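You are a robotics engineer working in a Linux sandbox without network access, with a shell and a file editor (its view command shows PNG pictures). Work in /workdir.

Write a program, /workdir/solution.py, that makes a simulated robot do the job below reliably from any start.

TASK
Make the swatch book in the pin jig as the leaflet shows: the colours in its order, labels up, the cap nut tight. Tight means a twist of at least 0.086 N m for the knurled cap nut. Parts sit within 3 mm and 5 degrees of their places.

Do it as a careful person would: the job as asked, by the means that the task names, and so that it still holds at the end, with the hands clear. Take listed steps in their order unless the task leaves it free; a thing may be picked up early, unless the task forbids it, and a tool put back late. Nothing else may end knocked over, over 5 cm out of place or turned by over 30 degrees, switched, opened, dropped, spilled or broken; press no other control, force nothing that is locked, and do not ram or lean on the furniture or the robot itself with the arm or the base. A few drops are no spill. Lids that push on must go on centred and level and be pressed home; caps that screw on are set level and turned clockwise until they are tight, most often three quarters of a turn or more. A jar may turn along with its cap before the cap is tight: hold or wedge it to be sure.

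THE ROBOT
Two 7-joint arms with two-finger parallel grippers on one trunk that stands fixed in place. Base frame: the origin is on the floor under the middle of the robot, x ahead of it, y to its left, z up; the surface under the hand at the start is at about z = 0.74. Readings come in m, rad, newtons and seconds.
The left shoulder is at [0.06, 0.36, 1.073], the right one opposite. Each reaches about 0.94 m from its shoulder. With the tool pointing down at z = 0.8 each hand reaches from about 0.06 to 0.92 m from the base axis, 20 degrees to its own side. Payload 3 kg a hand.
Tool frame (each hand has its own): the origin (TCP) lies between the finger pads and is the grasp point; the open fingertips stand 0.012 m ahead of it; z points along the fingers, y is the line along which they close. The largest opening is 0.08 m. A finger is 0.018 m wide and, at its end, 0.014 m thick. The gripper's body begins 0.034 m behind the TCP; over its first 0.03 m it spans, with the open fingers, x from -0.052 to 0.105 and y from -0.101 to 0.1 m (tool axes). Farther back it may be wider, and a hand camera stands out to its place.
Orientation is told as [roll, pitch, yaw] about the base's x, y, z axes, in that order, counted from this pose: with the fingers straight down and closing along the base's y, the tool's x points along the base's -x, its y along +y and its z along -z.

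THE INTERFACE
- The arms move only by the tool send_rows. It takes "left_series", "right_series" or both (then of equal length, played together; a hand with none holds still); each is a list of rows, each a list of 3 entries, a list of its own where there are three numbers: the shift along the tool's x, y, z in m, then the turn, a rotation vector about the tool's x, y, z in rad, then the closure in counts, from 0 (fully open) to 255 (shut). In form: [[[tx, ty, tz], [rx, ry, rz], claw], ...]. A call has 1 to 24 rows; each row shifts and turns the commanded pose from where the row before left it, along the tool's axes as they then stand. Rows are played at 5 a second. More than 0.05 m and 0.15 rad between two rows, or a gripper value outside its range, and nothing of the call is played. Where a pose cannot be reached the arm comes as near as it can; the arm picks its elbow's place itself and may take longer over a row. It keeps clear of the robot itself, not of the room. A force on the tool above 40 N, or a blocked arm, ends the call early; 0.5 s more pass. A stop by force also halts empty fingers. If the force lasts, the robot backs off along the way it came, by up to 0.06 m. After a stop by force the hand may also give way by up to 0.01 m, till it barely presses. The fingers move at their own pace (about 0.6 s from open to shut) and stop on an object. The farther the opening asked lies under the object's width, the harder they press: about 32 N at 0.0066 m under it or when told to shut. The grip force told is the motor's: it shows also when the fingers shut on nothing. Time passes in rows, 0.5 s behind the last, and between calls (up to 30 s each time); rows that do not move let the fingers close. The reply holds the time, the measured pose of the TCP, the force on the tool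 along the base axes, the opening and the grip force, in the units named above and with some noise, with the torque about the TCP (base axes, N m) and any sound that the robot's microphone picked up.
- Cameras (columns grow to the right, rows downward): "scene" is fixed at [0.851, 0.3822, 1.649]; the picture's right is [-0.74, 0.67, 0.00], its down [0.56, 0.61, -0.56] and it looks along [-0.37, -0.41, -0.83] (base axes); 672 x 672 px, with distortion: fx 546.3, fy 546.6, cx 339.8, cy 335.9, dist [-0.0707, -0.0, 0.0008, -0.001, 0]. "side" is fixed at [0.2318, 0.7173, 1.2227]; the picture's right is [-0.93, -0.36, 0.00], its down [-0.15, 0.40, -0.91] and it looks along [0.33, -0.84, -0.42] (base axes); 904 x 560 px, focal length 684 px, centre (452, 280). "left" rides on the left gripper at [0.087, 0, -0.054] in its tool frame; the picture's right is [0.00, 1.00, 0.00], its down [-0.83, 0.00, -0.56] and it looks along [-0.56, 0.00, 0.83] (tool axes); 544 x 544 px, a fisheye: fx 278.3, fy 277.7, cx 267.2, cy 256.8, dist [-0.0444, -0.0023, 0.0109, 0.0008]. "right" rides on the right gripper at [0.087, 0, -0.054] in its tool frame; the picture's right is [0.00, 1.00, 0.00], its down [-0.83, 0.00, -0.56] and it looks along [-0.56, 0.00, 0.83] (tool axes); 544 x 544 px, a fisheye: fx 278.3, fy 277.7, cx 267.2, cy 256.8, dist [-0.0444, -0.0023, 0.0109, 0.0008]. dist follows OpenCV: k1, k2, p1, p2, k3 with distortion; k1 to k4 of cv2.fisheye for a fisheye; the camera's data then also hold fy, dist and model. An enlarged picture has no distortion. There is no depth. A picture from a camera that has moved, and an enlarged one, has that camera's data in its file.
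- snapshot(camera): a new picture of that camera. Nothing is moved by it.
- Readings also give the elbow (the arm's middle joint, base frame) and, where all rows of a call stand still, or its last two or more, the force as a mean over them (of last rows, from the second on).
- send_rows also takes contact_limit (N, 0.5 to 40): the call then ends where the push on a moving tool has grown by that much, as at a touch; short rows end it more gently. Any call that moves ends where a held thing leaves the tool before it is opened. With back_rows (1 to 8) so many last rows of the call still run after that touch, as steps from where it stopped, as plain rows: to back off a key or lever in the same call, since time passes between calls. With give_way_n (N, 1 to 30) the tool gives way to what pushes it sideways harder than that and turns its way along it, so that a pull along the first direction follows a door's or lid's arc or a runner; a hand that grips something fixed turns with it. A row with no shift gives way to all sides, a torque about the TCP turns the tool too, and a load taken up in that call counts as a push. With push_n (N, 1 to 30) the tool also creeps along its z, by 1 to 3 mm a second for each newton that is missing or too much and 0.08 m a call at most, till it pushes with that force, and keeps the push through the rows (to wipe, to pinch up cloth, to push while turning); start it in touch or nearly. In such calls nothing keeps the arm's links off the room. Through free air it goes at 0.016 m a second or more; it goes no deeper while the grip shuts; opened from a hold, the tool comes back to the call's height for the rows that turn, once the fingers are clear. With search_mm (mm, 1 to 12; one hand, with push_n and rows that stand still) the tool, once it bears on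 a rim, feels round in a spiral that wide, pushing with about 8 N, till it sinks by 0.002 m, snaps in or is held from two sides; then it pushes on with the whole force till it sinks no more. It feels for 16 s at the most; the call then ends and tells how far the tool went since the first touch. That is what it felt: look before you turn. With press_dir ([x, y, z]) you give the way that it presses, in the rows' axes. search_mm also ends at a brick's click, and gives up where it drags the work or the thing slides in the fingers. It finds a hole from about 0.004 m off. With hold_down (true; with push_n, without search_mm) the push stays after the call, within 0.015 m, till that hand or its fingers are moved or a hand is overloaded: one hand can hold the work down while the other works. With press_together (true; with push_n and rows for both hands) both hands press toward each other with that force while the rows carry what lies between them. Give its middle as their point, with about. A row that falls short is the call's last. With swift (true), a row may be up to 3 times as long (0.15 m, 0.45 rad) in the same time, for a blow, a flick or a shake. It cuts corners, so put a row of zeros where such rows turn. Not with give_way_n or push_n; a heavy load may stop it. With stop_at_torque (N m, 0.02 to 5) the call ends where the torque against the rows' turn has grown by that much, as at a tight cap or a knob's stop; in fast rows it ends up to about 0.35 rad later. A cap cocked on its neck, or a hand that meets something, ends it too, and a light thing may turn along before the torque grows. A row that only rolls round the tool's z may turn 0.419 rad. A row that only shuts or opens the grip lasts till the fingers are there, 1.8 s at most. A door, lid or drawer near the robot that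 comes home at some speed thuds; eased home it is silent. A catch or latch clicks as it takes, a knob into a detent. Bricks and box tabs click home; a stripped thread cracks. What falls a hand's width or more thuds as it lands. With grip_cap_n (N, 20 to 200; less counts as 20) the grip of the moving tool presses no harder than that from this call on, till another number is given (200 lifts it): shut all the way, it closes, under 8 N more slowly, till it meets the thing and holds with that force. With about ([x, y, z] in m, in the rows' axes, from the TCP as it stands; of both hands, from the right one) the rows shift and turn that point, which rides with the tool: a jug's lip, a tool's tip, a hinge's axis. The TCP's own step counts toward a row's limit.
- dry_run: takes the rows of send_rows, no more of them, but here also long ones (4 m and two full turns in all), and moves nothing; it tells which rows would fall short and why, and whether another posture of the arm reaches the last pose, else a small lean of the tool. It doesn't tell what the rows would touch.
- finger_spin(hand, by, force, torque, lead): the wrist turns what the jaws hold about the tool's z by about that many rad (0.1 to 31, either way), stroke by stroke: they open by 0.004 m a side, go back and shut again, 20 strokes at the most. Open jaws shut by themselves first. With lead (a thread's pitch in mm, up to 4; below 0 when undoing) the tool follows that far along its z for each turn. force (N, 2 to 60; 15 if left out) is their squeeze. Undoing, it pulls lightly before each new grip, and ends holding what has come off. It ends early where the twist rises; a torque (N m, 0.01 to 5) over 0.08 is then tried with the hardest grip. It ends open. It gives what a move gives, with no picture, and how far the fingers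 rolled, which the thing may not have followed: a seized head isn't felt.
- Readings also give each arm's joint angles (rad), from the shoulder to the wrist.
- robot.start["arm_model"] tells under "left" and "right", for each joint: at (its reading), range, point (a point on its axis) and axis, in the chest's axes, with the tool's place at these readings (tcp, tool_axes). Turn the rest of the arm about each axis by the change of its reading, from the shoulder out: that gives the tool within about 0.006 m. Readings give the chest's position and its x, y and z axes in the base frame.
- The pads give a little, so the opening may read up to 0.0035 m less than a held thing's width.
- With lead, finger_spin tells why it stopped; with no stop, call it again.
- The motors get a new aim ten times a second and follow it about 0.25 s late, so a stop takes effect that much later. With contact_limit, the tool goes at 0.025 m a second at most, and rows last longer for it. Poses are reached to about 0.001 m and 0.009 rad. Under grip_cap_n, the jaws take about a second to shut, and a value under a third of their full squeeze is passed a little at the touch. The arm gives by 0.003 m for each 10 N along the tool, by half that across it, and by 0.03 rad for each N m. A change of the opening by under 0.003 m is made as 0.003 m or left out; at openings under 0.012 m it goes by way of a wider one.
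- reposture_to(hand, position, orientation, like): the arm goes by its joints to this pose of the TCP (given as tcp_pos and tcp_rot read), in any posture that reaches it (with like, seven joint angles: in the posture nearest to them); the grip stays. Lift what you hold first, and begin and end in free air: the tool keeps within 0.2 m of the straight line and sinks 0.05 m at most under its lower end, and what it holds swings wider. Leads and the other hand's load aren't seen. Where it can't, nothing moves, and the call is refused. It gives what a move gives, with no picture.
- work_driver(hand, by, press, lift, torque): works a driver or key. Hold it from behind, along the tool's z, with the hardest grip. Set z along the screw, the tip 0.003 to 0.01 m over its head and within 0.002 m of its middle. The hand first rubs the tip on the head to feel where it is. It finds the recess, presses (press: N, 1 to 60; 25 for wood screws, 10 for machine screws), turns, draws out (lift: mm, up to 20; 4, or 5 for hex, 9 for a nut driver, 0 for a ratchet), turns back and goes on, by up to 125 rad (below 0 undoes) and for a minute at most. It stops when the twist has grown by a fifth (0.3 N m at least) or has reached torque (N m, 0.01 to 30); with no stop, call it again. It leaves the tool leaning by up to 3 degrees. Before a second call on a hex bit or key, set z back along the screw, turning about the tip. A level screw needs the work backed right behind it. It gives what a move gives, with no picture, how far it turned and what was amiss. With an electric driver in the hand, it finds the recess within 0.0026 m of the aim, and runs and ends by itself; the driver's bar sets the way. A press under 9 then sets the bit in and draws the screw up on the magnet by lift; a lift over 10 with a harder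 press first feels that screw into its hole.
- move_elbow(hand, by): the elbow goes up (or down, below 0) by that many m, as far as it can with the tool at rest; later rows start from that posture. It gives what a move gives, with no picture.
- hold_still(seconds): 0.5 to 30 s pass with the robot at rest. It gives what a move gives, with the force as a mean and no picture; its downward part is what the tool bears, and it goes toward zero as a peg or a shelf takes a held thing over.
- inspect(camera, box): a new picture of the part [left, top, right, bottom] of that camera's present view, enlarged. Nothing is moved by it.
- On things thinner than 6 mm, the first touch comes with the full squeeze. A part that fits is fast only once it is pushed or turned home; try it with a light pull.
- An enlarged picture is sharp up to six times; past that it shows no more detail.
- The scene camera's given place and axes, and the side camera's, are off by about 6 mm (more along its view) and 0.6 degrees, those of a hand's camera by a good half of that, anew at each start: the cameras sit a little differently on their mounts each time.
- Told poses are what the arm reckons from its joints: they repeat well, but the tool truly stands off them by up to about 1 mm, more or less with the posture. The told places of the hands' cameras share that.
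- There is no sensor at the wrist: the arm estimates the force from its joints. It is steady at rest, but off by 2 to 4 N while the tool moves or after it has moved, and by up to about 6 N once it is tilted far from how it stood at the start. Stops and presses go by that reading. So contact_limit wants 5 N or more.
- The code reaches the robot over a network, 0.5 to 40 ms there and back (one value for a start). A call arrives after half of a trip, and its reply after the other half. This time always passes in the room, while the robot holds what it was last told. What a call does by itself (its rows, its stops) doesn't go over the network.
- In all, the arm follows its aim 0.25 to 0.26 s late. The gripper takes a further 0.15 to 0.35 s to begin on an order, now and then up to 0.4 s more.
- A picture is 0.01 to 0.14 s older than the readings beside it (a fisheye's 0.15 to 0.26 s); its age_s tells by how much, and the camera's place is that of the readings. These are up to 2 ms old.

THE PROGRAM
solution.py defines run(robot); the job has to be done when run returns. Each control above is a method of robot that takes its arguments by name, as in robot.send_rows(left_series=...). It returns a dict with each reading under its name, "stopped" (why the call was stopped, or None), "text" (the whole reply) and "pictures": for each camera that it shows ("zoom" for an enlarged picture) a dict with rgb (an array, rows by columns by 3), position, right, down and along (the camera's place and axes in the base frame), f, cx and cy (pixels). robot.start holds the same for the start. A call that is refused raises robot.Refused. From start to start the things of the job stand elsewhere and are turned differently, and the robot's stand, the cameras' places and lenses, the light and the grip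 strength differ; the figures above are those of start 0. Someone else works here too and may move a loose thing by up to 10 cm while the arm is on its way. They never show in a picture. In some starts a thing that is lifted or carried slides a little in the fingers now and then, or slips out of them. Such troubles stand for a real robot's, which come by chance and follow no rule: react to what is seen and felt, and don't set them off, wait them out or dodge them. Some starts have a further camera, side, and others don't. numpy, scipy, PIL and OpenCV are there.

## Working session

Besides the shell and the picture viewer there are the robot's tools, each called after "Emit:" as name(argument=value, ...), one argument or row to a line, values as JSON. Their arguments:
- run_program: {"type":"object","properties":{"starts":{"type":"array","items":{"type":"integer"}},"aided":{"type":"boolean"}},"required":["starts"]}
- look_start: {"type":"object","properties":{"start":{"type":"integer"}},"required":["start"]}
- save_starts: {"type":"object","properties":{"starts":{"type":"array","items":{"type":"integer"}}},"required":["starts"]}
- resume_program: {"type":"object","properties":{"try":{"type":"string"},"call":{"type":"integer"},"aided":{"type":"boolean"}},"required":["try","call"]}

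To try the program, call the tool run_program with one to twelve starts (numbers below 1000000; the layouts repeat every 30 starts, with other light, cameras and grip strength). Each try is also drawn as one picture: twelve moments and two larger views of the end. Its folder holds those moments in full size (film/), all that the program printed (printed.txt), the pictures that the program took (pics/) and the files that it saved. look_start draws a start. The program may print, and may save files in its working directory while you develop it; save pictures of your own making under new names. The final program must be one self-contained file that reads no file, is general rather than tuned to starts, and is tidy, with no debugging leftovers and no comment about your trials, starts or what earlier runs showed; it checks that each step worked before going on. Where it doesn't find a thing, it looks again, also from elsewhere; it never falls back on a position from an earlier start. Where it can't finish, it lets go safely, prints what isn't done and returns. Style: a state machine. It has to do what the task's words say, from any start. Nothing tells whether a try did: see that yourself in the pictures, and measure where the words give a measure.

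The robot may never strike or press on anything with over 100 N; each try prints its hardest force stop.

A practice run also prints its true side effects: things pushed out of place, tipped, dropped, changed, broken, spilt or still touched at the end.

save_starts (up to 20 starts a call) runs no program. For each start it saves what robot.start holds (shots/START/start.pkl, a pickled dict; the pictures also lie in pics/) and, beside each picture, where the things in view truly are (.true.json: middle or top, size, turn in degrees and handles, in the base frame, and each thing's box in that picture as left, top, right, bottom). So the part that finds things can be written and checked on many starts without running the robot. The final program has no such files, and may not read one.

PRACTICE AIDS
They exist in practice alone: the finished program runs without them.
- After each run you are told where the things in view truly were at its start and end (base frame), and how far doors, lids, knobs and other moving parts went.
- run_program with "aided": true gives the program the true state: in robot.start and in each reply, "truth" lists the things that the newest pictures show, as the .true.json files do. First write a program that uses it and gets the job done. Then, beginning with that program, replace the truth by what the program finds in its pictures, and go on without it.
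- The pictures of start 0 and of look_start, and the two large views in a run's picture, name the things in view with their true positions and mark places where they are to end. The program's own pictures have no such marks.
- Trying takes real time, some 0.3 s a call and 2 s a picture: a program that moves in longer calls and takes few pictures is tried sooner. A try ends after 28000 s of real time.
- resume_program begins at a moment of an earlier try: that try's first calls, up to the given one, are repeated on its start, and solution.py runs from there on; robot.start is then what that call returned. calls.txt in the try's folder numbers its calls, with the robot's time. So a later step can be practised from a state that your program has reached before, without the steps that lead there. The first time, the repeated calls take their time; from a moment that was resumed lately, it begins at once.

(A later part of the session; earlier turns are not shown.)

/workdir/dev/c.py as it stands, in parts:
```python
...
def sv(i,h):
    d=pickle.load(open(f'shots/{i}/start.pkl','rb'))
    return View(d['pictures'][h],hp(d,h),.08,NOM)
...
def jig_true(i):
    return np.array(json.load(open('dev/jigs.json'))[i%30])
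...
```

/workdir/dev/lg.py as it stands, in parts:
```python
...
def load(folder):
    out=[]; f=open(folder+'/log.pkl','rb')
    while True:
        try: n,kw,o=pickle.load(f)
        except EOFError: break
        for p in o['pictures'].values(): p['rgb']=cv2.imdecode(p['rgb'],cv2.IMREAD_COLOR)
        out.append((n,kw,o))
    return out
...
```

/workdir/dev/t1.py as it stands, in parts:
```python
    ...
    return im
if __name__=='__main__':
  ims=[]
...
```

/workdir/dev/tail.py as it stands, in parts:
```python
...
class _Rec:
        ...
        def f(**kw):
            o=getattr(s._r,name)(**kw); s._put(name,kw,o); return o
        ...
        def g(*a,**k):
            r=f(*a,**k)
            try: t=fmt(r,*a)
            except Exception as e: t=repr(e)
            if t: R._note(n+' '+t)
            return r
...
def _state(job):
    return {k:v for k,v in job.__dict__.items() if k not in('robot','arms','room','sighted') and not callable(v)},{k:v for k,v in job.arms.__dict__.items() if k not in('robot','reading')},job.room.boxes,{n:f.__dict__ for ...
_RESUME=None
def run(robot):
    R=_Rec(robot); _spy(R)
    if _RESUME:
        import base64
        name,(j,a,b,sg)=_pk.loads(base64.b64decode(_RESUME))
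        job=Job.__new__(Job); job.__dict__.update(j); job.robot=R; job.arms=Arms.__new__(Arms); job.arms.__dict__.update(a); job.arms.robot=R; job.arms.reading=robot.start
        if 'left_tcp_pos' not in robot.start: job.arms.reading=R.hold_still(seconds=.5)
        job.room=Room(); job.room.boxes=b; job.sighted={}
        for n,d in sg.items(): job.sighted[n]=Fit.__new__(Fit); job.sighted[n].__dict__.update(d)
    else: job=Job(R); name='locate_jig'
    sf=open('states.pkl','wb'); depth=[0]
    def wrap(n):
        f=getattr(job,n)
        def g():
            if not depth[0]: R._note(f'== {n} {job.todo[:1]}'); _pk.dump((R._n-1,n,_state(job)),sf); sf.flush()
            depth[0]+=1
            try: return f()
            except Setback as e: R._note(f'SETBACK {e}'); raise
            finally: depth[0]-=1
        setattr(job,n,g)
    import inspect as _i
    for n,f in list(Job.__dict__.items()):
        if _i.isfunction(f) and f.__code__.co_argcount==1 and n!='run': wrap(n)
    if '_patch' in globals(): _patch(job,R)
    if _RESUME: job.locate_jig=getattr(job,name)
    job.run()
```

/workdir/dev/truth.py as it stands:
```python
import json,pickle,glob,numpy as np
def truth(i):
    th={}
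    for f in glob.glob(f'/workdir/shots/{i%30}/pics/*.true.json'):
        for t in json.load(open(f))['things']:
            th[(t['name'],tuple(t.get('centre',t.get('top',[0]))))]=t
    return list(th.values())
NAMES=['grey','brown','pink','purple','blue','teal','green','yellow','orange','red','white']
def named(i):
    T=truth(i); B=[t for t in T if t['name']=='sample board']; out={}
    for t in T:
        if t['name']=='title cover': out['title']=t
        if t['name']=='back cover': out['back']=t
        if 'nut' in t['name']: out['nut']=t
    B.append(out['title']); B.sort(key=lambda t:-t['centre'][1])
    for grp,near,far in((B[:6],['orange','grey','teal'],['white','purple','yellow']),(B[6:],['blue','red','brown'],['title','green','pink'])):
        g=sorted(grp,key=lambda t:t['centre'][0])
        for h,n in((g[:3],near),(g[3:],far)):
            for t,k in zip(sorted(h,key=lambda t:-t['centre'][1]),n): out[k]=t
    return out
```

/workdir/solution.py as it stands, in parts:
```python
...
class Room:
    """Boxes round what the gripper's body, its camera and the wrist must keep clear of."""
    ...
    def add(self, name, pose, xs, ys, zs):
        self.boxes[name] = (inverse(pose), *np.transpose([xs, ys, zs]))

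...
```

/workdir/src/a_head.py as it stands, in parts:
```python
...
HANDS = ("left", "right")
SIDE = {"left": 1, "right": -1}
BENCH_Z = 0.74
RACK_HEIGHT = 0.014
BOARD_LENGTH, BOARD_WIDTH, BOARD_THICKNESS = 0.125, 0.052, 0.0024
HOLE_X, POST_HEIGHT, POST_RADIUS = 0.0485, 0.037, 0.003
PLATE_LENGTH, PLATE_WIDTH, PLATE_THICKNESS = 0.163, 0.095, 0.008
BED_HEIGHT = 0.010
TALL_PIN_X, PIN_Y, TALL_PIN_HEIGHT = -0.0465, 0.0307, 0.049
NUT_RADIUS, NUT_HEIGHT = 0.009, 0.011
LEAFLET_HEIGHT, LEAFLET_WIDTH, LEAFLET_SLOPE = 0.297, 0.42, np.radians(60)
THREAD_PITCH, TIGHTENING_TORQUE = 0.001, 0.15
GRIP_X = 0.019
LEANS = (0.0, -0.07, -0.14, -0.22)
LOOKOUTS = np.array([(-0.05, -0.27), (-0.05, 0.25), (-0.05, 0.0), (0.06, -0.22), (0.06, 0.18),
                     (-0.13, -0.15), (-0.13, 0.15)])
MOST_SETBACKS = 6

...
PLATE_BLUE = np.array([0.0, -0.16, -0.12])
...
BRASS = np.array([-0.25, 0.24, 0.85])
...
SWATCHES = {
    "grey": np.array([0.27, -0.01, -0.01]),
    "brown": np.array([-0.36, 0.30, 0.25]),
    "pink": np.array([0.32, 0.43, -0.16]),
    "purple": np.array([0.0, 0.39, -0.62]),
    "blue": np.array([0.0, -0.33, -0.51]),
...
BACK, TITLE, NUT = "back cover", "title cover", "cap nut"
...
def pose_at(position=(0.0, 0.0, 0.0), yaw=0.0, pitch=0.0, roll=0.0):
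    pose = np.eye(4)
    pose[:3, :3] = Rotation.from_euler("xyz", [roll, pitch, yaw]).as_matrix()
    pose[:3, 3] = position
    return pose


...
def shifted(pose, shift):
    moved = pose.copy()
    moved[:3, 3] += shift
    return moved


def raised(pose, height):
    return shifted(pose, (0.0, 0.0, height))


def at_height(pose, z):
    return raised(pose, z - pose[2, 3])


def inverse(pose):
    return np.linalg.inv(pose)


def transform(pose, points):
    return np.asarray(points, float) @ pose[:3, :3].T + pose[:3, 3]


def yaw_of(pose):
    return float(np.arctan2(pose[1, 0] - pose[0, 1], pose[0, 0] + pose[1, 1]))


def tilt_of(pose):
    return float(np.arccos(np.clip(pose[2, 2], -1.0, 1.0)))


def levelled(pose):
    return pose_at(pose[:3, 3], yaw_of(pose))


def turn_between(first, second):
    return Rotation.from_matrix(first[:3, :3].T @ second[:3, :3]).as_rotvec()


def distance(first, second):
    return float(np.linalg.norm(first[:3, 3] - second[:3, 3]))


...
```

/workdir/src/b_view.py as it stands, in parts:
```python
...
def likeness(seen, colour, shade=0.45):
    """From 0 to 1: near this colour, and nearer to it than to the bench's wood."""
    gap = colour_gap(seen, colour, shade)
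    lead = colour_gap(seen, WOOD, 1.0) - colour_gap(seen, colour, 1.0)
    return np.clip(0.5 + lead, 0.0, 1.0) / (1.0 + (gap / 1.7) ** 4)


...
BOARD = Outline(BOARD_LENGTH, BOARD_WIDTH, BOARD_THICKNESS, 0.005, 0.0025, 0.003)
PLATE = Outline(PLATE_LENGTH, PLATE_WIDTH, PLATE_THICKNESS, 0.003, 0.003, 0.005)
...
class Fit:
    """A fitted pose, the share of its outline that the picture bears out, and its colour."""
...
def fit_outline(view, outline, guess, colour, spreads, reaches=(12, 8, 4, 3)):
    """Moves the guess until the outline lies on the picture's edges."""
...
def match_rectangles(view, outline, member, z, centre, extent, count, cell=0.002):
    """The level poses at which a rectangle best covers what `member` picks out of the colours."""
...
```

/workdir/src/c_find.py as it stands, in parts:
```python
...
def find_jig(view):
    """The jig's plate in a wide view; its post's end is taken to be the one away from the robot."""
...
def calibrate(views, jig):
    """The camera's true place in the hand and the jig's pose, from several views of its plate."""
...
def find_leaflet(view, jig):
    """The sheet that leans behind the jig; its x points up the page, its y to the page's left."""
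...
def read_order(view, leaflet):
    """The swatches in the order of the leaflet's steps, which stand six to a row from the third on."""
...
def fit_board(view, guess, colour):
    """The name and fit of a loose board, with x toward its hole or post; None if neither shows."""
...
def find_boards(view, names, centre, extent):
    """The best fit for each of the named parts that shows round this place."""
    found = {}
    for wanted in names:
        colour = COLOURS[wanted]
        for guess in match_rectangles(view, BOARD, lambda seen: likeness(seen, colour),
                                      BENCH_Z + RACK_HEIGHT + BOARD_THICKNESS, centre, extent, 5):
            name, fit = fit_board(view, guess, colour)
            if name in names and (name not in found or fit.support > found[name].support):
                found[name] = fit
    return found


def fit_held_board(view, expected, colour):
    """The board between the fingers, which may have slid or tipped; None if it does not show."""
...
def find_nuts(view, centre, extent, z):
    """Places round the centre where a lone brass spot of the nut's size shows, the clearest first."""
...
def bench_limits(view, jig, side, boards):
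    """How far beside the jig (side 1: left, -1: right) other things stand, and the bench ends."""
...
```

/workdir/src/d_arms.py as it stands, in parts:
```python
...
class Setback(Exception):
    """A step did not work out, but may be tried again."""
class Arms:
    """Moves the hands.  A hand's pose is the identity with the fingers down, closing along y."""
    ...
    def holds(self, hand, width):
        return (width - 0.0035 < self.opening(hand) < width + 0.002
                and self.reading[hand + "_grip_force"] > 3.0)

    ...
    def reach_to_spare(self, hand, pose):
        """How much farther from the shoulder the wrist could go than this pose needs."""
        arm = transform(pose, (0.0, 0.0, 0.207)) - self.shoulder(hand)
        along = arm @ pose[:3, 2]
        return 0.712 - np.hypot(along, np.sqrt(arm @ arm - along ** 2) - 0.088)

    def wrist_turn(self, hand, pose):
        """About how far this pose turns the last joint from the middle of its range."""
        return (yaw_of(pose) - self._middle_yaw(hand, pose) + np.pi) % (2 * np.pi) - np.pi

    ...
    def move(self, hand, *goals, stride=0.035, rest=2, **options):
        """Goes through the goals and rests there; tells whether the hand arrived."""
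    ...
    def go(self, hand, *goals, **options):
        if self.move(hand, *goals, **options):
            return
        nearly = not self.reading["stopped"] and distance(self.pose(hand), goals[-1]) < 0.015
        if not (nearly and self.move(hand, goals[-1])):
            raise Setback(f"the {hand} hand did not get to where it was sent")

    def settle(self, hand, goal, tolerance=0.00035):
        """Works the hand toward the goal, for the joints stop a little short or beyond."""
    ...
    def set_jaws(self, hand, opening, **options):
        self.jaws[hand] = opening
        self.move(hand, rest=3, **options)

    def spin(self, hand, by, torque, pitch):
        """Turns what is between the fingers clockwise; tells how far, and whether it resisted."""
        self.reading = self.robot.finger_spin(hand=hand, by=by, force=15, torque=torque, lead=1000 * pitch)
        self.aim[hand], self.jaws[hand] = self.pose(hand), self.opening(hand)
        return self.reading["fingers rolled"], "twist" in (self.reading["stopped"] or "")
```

View /workdir/v/a.png

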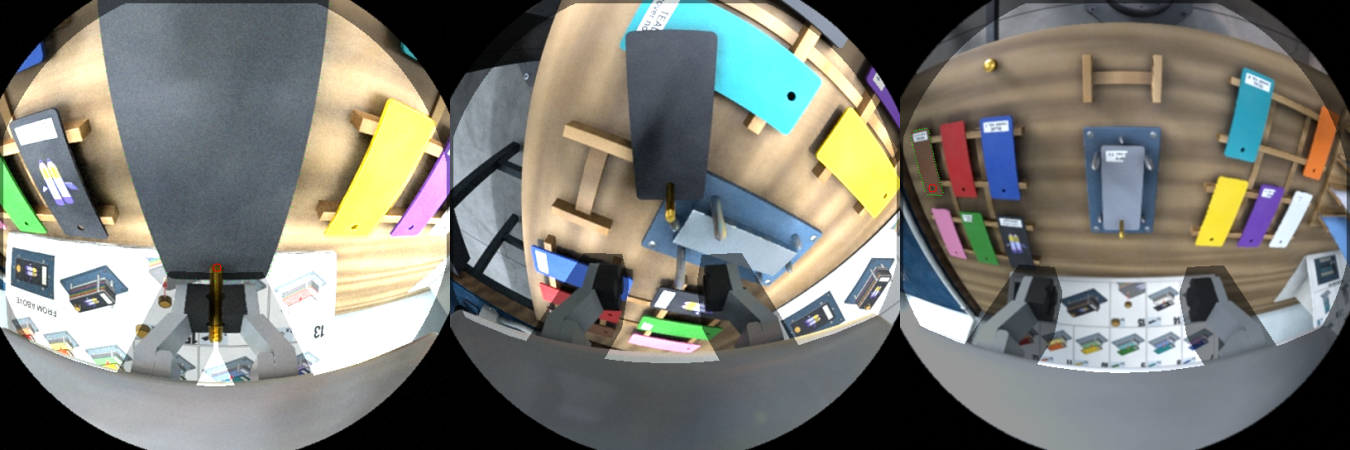

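```bash
cd /workdir && cat > src/e_room.py <<'EOF'


# ---------------------------------------------------------------- the room

class Box:
    def __init__(self, pose, xs, ys, zs):
        self.pose = pose
        self.low, self.high = np.sort([xs, ys, zs]).T
        self.corners = transform(pose, list(itertools.product(xs, ys, zs)))

    def apart(self, points):
        """How far beyond one of the faces all these points lie."""
        local = (np.atleast_2d(points) - self.pose[:3, 3]) @ self.pose[:3, :3]
        return float(np.max([self.low - local.max(axis=0), local.min(axis=0) - self.high]))

    def gap(self, other):
        return max(self.apart(other.corners), other.apart(self.corners))


def clearance(pose, opening, obstacles):
    """The least gap between a hand and the obstacles; only the fingers may go among the racks."""
    body = [Box(pose, (-0.035, 0.052), (-0.101, 0.101), (0.034, 0.1)),
            Box(pose, (-0.11, 0.0), (-0.035, 0.035), (0.034, 0.1)),
            Box(pose, (-0.065, 0.065), (-0.065, 0.065), (0.1, 0.3))]
    fingers = [Box(pose, (-0.009, 0.009), (side * opening / 2, side * (opening / 2 + thickness)), zs)
               for side in (-1, 1) for thickness, zs in ((0.014, (-0.012, 0.005)), (0.028, (0.005, 0.034)))]
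    over_racks = min(box.corners[:, 2].min() for box in body) - (BENCH_Z + RACK_HEIGHT + BOARD_THICKNESS)
    return min(over_racks, *(box.gap(obstacle) for box in body + fingers for obstacle in obstacles))


def jig_boxes(jig, layers):
    """The jig's plate and tall pins, and as much of the book as there is."""
    def upright(x, y, length, width, height):
        return Box(jig, (x - length / 2, x + length / 2), (y - width / 2, y + width / 2), (-0.01, height))

    boxes = [upright(0.0, 0.0, PLATE_LENGTH, PLATE_WIDTH, 0.0),
             upright(0.0, 0.0, BOARD_LENGTH, BOARD_WIDTH, BED_HEIGHT + layers * BOARD_THICKNESS),
             *(upright(TALL_PIN_X, side * PIN_Y, 0.008, 0.008, TALL_PIN_HEIGHT) for side in (-1, 1))]
    if layers:
        boxes.append(upright(HOLE_X, 0.0, 0.006, 0.006, BED_HEIGHT + BOARD_THICKNESS + POST_HEIGHT))
    return boxes
EOF
cat > src/f_job.py <<'EOF'


# ---------------------------------------------------------------- the job

@dataclass
class Grip:
    """A hand, its pose in the part's frame, and how awkward that is."""
    hand: str
    pose: np.ndarray
    cost: float


class Job:
    """The state machine: each state is a method that returns the next state."""

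    def __init__(self, robot):
        self.robot = robot
        self.arms = Arms(robot)
        self.jigs = {}
        self.obstacles = {}
        self.todo = [BACK, *SWATCHES, TITLE, NUT]
        self.layers = 0
        self.sighted = {}
        self.hand = "right"
        self.parked = set()
        self.grip = None
        self.held = None
        self.origin = None
        self.setbacks = 0
        self.looks = 0

    def run(self):
        state = self.locate_jig
        while state is not None:
            try:
                state = state()
            except (Setback, self.robot.Refused) as trouble:
                print(f"{self.part}: {trouble}")
                self.setbacks += 1
                state = self.recover if self.setbacks <= MOST_SETBACKS else self.give_up

    # ------------------------------------------------------------ what is known

    @property
    def part(self):
        return self.todo[0]

    @property
    def width(self):
        """How wide the part is where it is gripped."""
        return {BACK: 2 * POST_RADIUS, NUT: 2 * NUT_RADIUS}.get(self.part, BOARD_WIDTH)

    @property
    def opening(self):
        return self.width + 0.014

    @property
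    def jig(self):
        """The jig as the working hand reckons it."""
        return self.jigs[self.hand]

    @property
    def seat(self):
        """Where the part is to be let go."""
        if self.part == NUT:
            return self.jig @ pose_at((HOLE_X, 0.0, BED_HEIGHT + BOARD_THICKNESS + POST_HEIGHT))
        return raised(self.jig, BED_HEIGHT + (self.layers + 1) * BOARD_THICKNESS)

    def is_seated(self, fit):
        ends = np.array([(-HOLE_X, 0.0, 0.0), (HOLE_X, 0.0, 0.0)])
        miss = np.abs(transform(inverse(self.seat) @ fit.pose, ends) - ends).max(axis=0)
        return fit.support > 0.55 and miss[:2].max() < 0.0028 and miss[2] < 0.005

    # ------------------------------------------------------------ planning

    def can_reach(self, hand, pose):
        across = SIDE[hand] * (self.jig[1, 3] - pose[1, 3])
        return (self.arms.reach_to_spare(hand, pose) > 0.012 and across < 0.1
                and abs(self.arms.wrist_turn(hand, pose)) < 2.6)

    def room_at(self, pose, opening):
        """The least clearance of a hand on its way down to this pose."""
        boxes = [*self.obstacles.values(), *jig_boxes(self.jig, self.layers)]
        return min(clearance(raised(pose, up), opening, boxes) for up in (0.0, LOOK_HEIGHT))

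    def grips(self, pose):
        """Ways to take the part: the nut from any side, the back cover by its post, a board by its edges."""
        if self.part == NUT:
            ways = [(pose_at((0.0, 0.0, 0.005 + 0.008 * abs(lean)), turn, lean) @ pose_at((0.0, 0.0, 0.0085)),
                     0.3 * abs(np.sin((turn - self.setbacks) / 2)) + 3.0 * abs(lean))
                    for turn in np.radians(np.arange(-180, 180, 15)) for lean in (0.0, -0.12, -0.24, 0.25, 0.5)]
        elif self.part == BACK:
            ways = [(pose_at((HOLE_X, 0.0, 0.03), turn, lean), 0.5 * abs(turn) + 3.0 * abs(lean))
                    for turn in np.radians(np.arange(-90, 91, 15)) for lean in LEANS]
        else:
            ways = [(pose_at((x, 0.0, z), pitch=lean), 15.0 * (GRIP_X - x) + 100.0 * z + 3.0 * abs(lean))
                    for x in (GRIP_X, 0.0, -GRIP_X) for z in (0.005, 0.007) for lean in (*LEANS, 0.1, 0.2)]
        side = np.clip((pose[1, 3] - self.jig[1, 3] - 0.03) / 0.1, -1.0, 1.0)
        return [Grip(hand, way, cost - 0.3 * side * SIDE[hand]) for hand in HANDS for way, cost in ways]

    def plan_grip(self, pose):
        """The least awkward grip that has room and reaches both the part and its seat, or None."""
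        best = None
        for grip in sorted(self.grips(pose), key=lambda grip: grip.cost):
            if best is not None and grip.cost >= best.cost:
                break
            take = pose @ grip.pose
            put = self.holding(self.seat, inverse(grip.pose))
            if all(self.can_reach(grip.hand, stop) for stop in (take, raised(take, LOOK_HEIGHT), put)):
                room = self.room_at(take, self.opening)
                grip.cost += 500.0 * max(0.0, 0.005 - room)
                if room > 0.0015 and (best is None or grip.cost < best.cost):
                    best = grip
        return best

    def holding(self, place, held):
        """The hand's pose that has the part at this place; the round nut may face any way."""
        if self.part == NUT:
            place = place @ pose_at(yaw=yaw_of(held))
        return place @ inverse(held)

    # ------------------------------------------------------------ moving and looking

    def route(self, hand, goal):
        """Waypoints up, over the free middle of the bench, where the hand turns, and down."""
        start = self.arms.aim[hand]
        x, y, z = self.jigs[hand][:3, 3]
        if np.linalg.norm(turn_between(start, goal)) < 0.2 and np.linalg.norm((goal - start)[:2, 3]) < 0.03:
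            if min(start[2, 3], goal[2, 3]) > z + 0.06:
                return [goal]
        ends = [at_height(pose, max(pose[2, 3], z + 0.095)) for pose in (start, goal)]
        inner = [pose.copy() for pose in ends]
        for pose in inner:
            pose[:2, 3] = np.clip(pose[:2, 3], (x - 0.3, y - 0.25), (x + 0.05, y + 0.25))
        return [ends[0], *inner, ends[1], goal]

    def park(self, hand):
        if hand not in self.parked:
            x, y, z = self.jigs[hand][:3, 3]
            goal = pose_at((min(x - 0.08, 0.45), y + SIDE[hand] * 0.31, z + 0.26))
            self.arms.go(hand, *self.route(hand, goal), stride=0.045, rest=0)
            self.parked.add(hand)

    def travel(self, hand, goal, **options):
        """Takes this hand to the goal, once the other is out of the way."""
        self.park("right" if hand == "left" else "left")
        self.parked.discard(hand)
        self.hand = hand
        self.arms.go(hand, *self.route(hand, goal), **options)

    def rise(self, height):
        self.arms.go(self.hand, raised(self.arms.aim[self.hand], height), stride=0.008, rest=0)

    def leaning_to_reach(self, hand, pose):
        poses = [pose @ pose_at(pitch=lean) for lean in LEANS]
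        return next((pose for pose in poses if self.can_reach(hand, pose)), poses[-1])

    def sight(self, view, parts, centre, extent):
        """Notes where those of the parts lie that show round the centre."""
        found = find_boards(view, [part for part in parts if part != NUT], centre, extent)
        if NUT in parts:
            screens = [*self.obstacles.values(), *jig_boxes(self.jig, self.layers)[1:]]
            for place in find_nuts(view, centre, extent, BENCH_Z + NUT_HEIGHT / 2):
                line = np.linspace(place, view.pose[:3, 3], 80)
                if all(box.apart(point) > 0.002 for box in screens for point in line):
                    found[NUT] = Fit(pose_at((*place[:2], BENCH_Z)), 1.0, BRASS)
                    break
        self.sighted.update(found)
        return found

    def survey(self, place):
        """Looks down on the bench from high over a place beside the jig."""
        hand = "left" if place[1] > 0 else "right"
        self.travel(hand, self.leaning_to_reach(hand, pose_at(self.jigs[hand][:3, 3] + (*place, 0.22))))
        view = self.arms.view(hand)
        self.sight(view, self.todo[:-1] or self.todo, view.hand_pose[:2, 3], 0.28)
        return view

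    def look_at_jig(self, hand):
        self.travel(hand, self.leaning_to_reach(hand, self.jigs[hand] @ pose_at((GRIP_X, 0.0, 0.095))))
        view = self.arms.view(hand)
        fit = fit_outline(view, PLATE, self.jig, PLATE_BLUE, (0.003, 0.003, 0.001, 0.001, 0.001, 0.02), (8, 4, 3))
        if fit.support > 0.6:
            self.jigs[hand] = at_height(levelled(fit.pose), self.jig[2, 3])
        return view

    def see_held(self):
        """Finds anew how the board lies in the hand; tells how far it has shifted."""
        if not self.arms.holds(self.hand, self.width):
            raise Setback("it slipped out of the fingers")
        view = self.arms.view(self.hand)
        fit = fit_held_board(view, self.held, self.sighted[self.part].colour)
        if fit is None:
            raise Setback("it does not show between the fingers")
        before, self.held = self.held, inverse(view.hand_pose) @ fit.pose
        return np.linalg.norm(transform(self.held, BOARD.points) - transform(before, BOARD.points), axis=1).max()

    def let_go(self):
        self.arms.set_jaws(self.hand, self.opening)
        self.held = None
        self.rise(0.02)

    # ------------------------------------------------------------ states: getting to know the bench

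    def locate_jig(self):
        for hand, shift in itertools.product(HANDS, ((0, 0, 0), (0.08, 0, 0.03), (-0.12, 0, 0.03))):
            self.arms.go(hand, shifted(self.arms.aim[hand], shift))
            fit = find_jig(self.arms.view(hand))
            if fit is not None:
                self.jigs = dict.fromkeys(HANDS, at_height(levelled(fit.pose), BENCH_Z + PLATE_THICKNESS))
                return self.calibrate_cameras
        raise Setback("the jig was not found")

    def calibrate_cameras(self):
        for hand in HANDS:
            side, views = SIDE[hand], []
            for yaw in (0.9 * side, -1.3 * side, 0.0):
                self.travel(hand, self.jigs[hand] @ pose_at((0.0, 0.0, 0.1 + 0.01 * self.setbacks), yaw, -0.1))
                views.append(self.arms.view(hand))
            result = calibrate(views, self.jig)
            if result is None:
                raise Setback(f"the {hand} camera's views of the jig do not agree")
            self.arms.mount[hand], self.jigs[hand] = result
            self.arms.balance[hand] = np.mean([view.balance for view in views], axis=0)
            self.look_at_jig(hand)
            standing, end = bench_limits(self.survey((-0.05, 0.25 * side)), self.jig, side, self.sighted.values())
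            outward = pose_at((*self.jig[:2, 3], BENCH_Z), np.pi / 2 * side)
            self.obstacles[hand, "things"] = Box(outward, (min(standing - 0.005, 1.0), 2.0), (-1.0, 1.0), (0.0, 1.0))
            self.obstacles[hand, "beyond"] = Box(outward, (end, 2.0), (-1.0, 1.0), (0.22, 1.0))
        return self.read_leaflet

    def read_leaflet(self):
        for x, y in ((0.05, -0.03), (0.02, 0.05), (0.08, -0.1)):
            self.travel("right", pose_at(self.jig[:3, 3] + (x, y, 0.34), pitch=-0.35))
            view = self.arms.view("right")
            leaflet = find_leaflet(view, self.jig)
            order = read_order(view, leaflet) if leaflet else None
            if order:
                self.obstacles["leaflet"] = Box(leaflet.pose, (-0.2, LEAFLET_HEIGHT / 2),
                                                (-LEAFLET_WIDTH / 2 - 0.005, LEAFLET_WIDTH / 2 + 0.005), (-0.3, 0.002))
                self.todo = [BACK, *order, TITLE, NUT]
                return self.next_part
        raise Setback("the leaflet could not be read")

    # ------------------------------------------------------------ states: fetching a part

    def next_part(self):
        self.setbacks = self.looks = 0
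        self.origin = None
        return self.approach if self.part in self.sighted else self.search

    def search(self):
        last = self.sighted.pop(self.part, None)
        near = LOOKOUTS[0] if last is None else last.pose[:2, 3] - self.jig[:2, 3]
        for place in sorted(LOOKOUTS, key=lambda place: np.linalg.norm(place - near)):
            self.survey(place)
            if self.part in self.sighted:
                return self.approach
        raise Setback("it was not found")

    def approach(self):
        """Looks at the part from close above, until it lies where the hand expects it."""
        self.looks += 1
        if self.looks > 6:
            raise Setback("it does not stay where it was seen")
        if self.part != NUT and self.is_seated(self.sighted[self.part]):
            return self.count_board
        before = self.sighted[self.part].pose
        self.grip = self.plan_grip(before)
        if self.grip is None:
            return self.slide
        self.arms.jaws[self.grip.hand] = self.opening
        self.travel(self.grip.hand, raised(before @ self.grip.pose, LOOK_HEIGHT))
        if not self.sight(self.arms.view(self.hand), [self.part], before[:2, 3], 0.18):
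            return self.search
        pose = self.sighted[self.part].pose
        unmoved = distance(before, pose) < 0.008 and np.linalg.norm(turn_between(before, pose)) < 0.1
        return self.pick if unmoved else self.approach

    def slide(self):
        """Draws a board that the hand has no room to grip toward the jig, with the fingertips on it."""
        pose = levelled(self.sighted[self.part].pose)
        hand = "left" if pose[1, 3] > self.jig[1, 3] else "right"
        side = SIDE[hand]
        steps = [-side * way * pose[:3, 1] for way in np.arange(0.0, 0.12, 0.008)]
        step = next((step for step in steps if self.plan_grip(shifted(pose, step))), None)
        if step is None or self.part in (BACK, NUT):
            raise Setback("there is no room to grip it")
        step = step - side * 0.016 * pose[:3, 1]
        self.arms.jaws[hand] = 0.05
        touch = pose_at((0.0, -0.008 * side, 0.012 + 0.003), np.pi / 2 * side)
        self.travel(hand, raised(pose @ touch, LOOK_HEIGHT))
        if not self.sight(self.arms.view(hand), [self.part], pose[:2, 3], 0.18):
            return self.search
        fit = self.sighted[self.part]
        if distance(pose, fit.pose) < 0.01:
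            self.arms.go(hand, levelled(fit.pose) @ touch, stride=0.015, rest=0)
            self.arms.move(hand, rest=6, push_n=7)
            self.arms.move(hand, shifted(self.arms.aim[hand], step), stride=0.005, push_n=7)
            self.rise(0.03)
            fit.pose = shifted(fit.pose, step)
        return self.approach

    def pick(self):
        hand, arms, pose = self.hand, self.arms, self.sighted[self.part].pose
        pose = pose if tilt_of(pose) > 0.03 else levelled(pose)
        goal = pose @ self.grip.pose
        arms.go(hand, raised(goal, 0.024 if self.part == BACK else 0.018), stride=0.02, rest=1)
        arms.move(hand, goal, stride=0.003, rest=1, contact_limit=7)
        if distance(arms.pose(hand), goal) > 0.006:
            raise Setback("the fingers met something on their way down")
        arms.set_jaws(hand, self.width - 0.006, grip_cap_n=30 if self.part in (BACK, NUT) else 20)
        if not arms.holds(hand, self.width):
            raise Setback("the fingers missed it")
        self.held = inverse(arms.pose(hand)) @ pose
        self.origin = pose if self.origin is None else self.origin
        self.rise(0.02)
        return self.place_nut if self.part == NUT else self.align

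    # ------------------------------------------------------------ states: laying a board in

    def over_plate(self, height):
        """The hand's pose that has the held board's underside this high over the jig's plate."""
        return self.holding(raised(self.jig, height + BOARD_THICKNESS), self.held)

    def align(self):
        self.travel(self.hand, self.over_plate(TALL_PIN_HEIGHT + 0.012), stride=0.03)
        self.see_held()
        return self.lower

    def lower(self):
        hand, arms = self.hand, self.arms
        over = self.over_plate(TALL_PIN_HEIGHT + 0.003)
        arms.go(hand, over, stride=0.005, rest=1)
        arms.settle(hand, over)
        arms.move(hand, raised(arms.aim[hand], -0.009), stride=0.002, contact_limit=8)
        if self.see_held() > 0.004 or arms.pose(hand)[2, 3] > over[2, 3] - 0.006:
            raise Setback("it caught on the post or a pin")
        arms.move(hand, self.holding(raised(self.seat, 0.0015), self.held), stride=0.003, rest=1, contact_limit=8)
        self.let_go()
        return self.check_board

    def check_board(self):
        view = self.look_at_jig(self.hand)
        self.sighted[self.part] = fit_outline(view, BOARD, self.seat, self.sighted[self.part].colour,
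                                              (0.003, 0.003, 0.003, 0.03, 0.03, 0.03), (10, 6, 4, 3))
        if not self.is_seated(self.sighted[self.part]):
            raise Setback("it does not lie flat in the jig")
        return self.count_board

    def count_board(self):
        self.sighted.pop(self.todo.pop(0))
        self.layers += 1
        return self.next_part

    # ------------------------------------------------------------ states: the cap nut

    def place_nut(self):
        hand, arms = self.hand, self.arms
        self.held[1, 3] = 0.0
        on_post = self.holding(self.seat, self.held)
        self.travel(hand, raised(on_post, 0.012))
        if not arms.holds(hand, self.width):
            raise Setback("it slipped out of the fingers")
        arms.view(hand)
        arms.go(hand, raised(on_post, 0.003), stride=0.004, rest=1)
        arms.settle(hand, raised(on_post, 0.003))
        arms.move(hand, raised(arms.aim[hand], -0.0075), stride=0.001, contact_limit=7)
        if tilt_of(self.held) > 0.03:
            self.let_go()
            arms.go(hand, raised(self.seat, 0.033))
            arms.view(hand)#DEV
            arms.go(hand, raised(self.seat, 0.0125), stride=0.005)
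        return self.tighten

    def tighten(self):
        """Turns the nut down until a fresh try at the full twist no longer moves it."""
        self.held = None
        for _ in range(5):
            rolled, resisted = self.arms.spin(self.hand, 25.0, TIGHTENING_TORQUE, THREAD_PITCH)
            if resisted and rolled < 0.3:
                return self.check_nut
        raise Setback("it does not get tight")

    def check_nut(self):
        self.rise(0.02)
        self.look_at_jig(self.hand)
        return self.clear_hands

    def clear_hands(self):
        for hand in HANDS:
            self.park(hand)
        print("The swatch book is done.")

    # ------------------------------------------------------------ states: setbacks

    def recover(self):
        self.looks = 0
        if "leaflet" not in self.obstacles:
            return self.locate_jig
        if self.held is not None and self.arms.holds(self.hand, self.width):
            return self.put_back
        self.let_go()
        return self.search

    def put_back(self):
        goal = self.origin @ inverse(self.held)
        self.travel(self.hand, raised(goal, 0.02))
        self.arms.move(self.hand, goal, stride=0.002, rest=1, contact_limit=7)
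        self.let_go()
        self.sighted[self.part].pose = self.origin
        return self.approach

    def give_up(self):
        print("Not done:", ", ".join(self.todo))


def run(robot):
    Job(robot).run()
EOF
python - <<'EOF'
s=open('/workdir/src/a_head.py').read()
s=s.replace("GRIP_X = 0.019","GRIP_X, LOOK_HEIGHT = 0.019, 0.07").replace("MOST_SETBACKS = 6","MOST_SETBACKS = 2")
open('/workdir/src/a_head.py','w').write(s)
s=open('/workdir/src/c_find.py').read()
s=s.replace('''        for guess in match_rectangles(view, BOARD, lambda seen: likeness(seen, colour),
                                      BENCH_Z + RACK_HEIGHT + BOARD_THICKNESS, centre, extent, 5):
            name, fit = fit_board(view, guess, colour)
            if name in names and (name not in found or fit.support > found[name].support):
                found[name] = fit
''','''        guesses = match_rectangles(view, BOARD, lambda seen: likeness(seen, colour),
                                   BENCH_Z + RACK_HEIGHT + BOARD_THICKNESS, centre, extent, 6)
        for along, guess in itertools.product((0.0, -0.014, 0.014), guesses):
            name, fit = fit_board(view, guess @ pose_at((along, 0.0, 0.0)), colour)
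            if name in names and (name not in found or fit.support > found[name].support):
                found[name] = fit
            if wanted in found and found[wanted].support > 0.9:
                break
''')
open('/workdir/src/c_find.py','w').write(s)
s=open('/workdir/dev/tail.py').read()
s=s.replace("not in('robot','arms','room','sighted') and not callable(v)}","not in('robot','arms','obstacles','sighted','grip') and not callable(v)}").replace("job.room.boxes,{n","({n:b.__dict__ for n,b in job.obstacles.items()},job.grip and job.grip.__dict__),{n")
s=s.replace("job.room=Room(); job.room.boxes=b; job.sighted={}","""job.sighted={}; job.obstacles={}; job.grip=b[1] and Grip(**b[1])
        for n,d in b[0].items(): job.obstacles[n]=Box.__new__(Box); job.obstacles[n].__dict__.update(d)""")
open('/workdir/dev/tail.py','w').write(s)
EOF
cat > dev/t5.py <<'EOF'
from c import *
def mkjob(i):
    class R: start=pickle.load(open(f'shots/{i}/start.pkl','rb'))
    j=Job(R); J=pose_at((*jig_true(i),.748)); j.jigs=dict.fromkeys(HANDS,J)
    j.obstacles['l']=Box(pose_at((*J[:2,3],.74),np.pi/2),(.393,2),(-1,1),(0,1)); j.obstacles['r']=Box(pose_at((*J[:2,3],.74),-np.pi/2),(.448,2),(-1,1),(.22,1))
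    F=[f for f in(find_leaflet(sv(i,h),J) for h in HANDS) if f]
    if F: f=max(F,key=lambda f:f.support); j.obstacles['leaflet']=Box(f.pose,(-.2,.1485),(-.215,.215),(-.3,.002))
    return j
def tpose(i,n):
    t=named(i)[{NUT:'nut'}.get(n,n.split()[0])]
    return pose_at([*t['centre'][:2],{BACK:.7588,NUT:.74}.get(n,.7564)],0 if n==NUT else np.radians(t['yaw']+90))
if __name__=='__main__':
  for i in range(30):
    j=mkjob(i); s='' if 'leaflet' in j.obstacles else 'NOLEAF '; t=time.time()
    while j.todo:
        p=tpose(i,j.part); g=j.plan_grip(p); n=j.part[:3]
        if g is None: s+=f'{n}:NONE '
        else:
            e=Rotation.from_matrix(g.pose[:3,:3]).as_euler('xyz',degrees=True).round().astype(int); r=j.room_at(p@g.pose,j.opening)
            if abs(e).max()>0 or r<.005 or (j.part not in(BACK,NUT) and (g.pose[0,3]<.018 or g.pose[2,3]>.006)): s+=f"{n}:{g.hand[0]},x{g.pose[0,3]*1000:.0f},z{g.pose[2,3]*1000:.0f},p{e[1]},y{e[2]},r{r*1000:.0f} "
        j.todo.pop(0); j.layers+=1
    print(i,s.replace('ora:NONE whi:NONE','ow').replace(',y0','').replace(',p0',''))
  print(time.time()-t)
EOF
python dev/t5.py
```

```text
0 ow 
1 bac:l,x48,z30,p-13,r38 gre:l,x0,z5,r39 pur:l,x19,z5,p-4,r31 blu:r,x0,z5,r9 tea:l,x0,z5,r22 yel:l,x19,z5,p-4,r14 ora:NONE whi:l,x19,z5,p-4,r9 cap:r,x-0,z14,p-7,y-90,r11 
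2 bac:l,x48,z30,y15,r8 tea:l,x19,z5,p-4,r7 ow cap:r,x-0,z14,p-7,y-90,r13 
3 tea:l,x19,z5,r4 ow 
4 bac:l,x48,z30,y15,r6 tea:l,x-19,z5,r12 ow tit:r,x0,z7,p-8,r5 cap:r,x-1,z15,p-14,y75,r6 
5 blu:r,x0,z5,p-4,r6 tea:l,x0,z7,p-8,r5 ow 
6 ow 
7 blu:r,x-19,z7,p-8,r6 ow 
8 blu:r,x0,z5,r6 ow cap:r,x0,z14,r4 
9 ow cap:r,x-0,z15,p-14,y90,r6 
10 bac:l,x48,z30,y30,r26 blu:r,x-19,z5,r11 tea:l,x0,z5,r17 ora:NONE 
11 tea:l,x-19,z5,r14 cap:r,x-0,z14,p-7,y-90,r11 
12 bac:l,x48,z30,y-15,r32 blu:r,x19,z5,p-4,r6 ow cap:r,x0,z14,y-75,r12 
13 ow cap:NONE 
14 ow cap:NONE 
15 blu:r,x0,z5,r17 ow cap:r,x-0,z14,p-7,y90,r16 
16 bac:r,x48,z30,y-30,r31 tea:l,x0,z5,r5 yel:l,x-19,z7,p-13,r5 cap:r,x-0,z15,p-14,y-90,r6 
17 ow cap:NONE 
18 blu:r,x0,z5,r17 ow 
19 ow 
20 blu:r,x0,z5,r19 ow 
21 blu:r,x0,z7,p-13,r6 ow 
22 gre:l,x19,z5,p-8,r23 pur:l,x19,z5,p-8,r23 blu:r,x-19,z5,p-4,r6 tea:l,x0,z7,p-13,r5 yel:l,x0,z5,r18 ora:l,x0,z5,r13 whi:NONE cap:r,x-0,z14,p-7,y-90,r2 
23 bac:l,x48,z30,p-4,r27 ow 
24 bac:r,x48,z30,y-30,r66 blu:r,x0,z5,r12 ow 
25 tea:l,x0,z5,r7 ora:l,x0,z5,r5 whi:NONE 
26 cap:r,x-0,z15,p-14,y-90,r6 
27 blu:r,x19,z5,r5 tea:l,x-19,z5,r12 ora:l,x19,z5,r4 whi:l,x19,z5,r3 cap:r,x-0,z14,p-7,y-90,r9 
28 ow cap:r,x-0,z15,p-14,y-90,r6 
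29 gre:l,x19,z5,p-8,r23 pur:l,x19,z5,p-8,r23 blu:r,x-19,z5,r8 tea:l,x-19,z5,r14 yel:l,x0,z5,r4 ora:l,x0,z5,r22 whi:l,x0,z5,r20 cap:r,x-0,z14,p-7,y-90,r19 
0.34303712844848633
```

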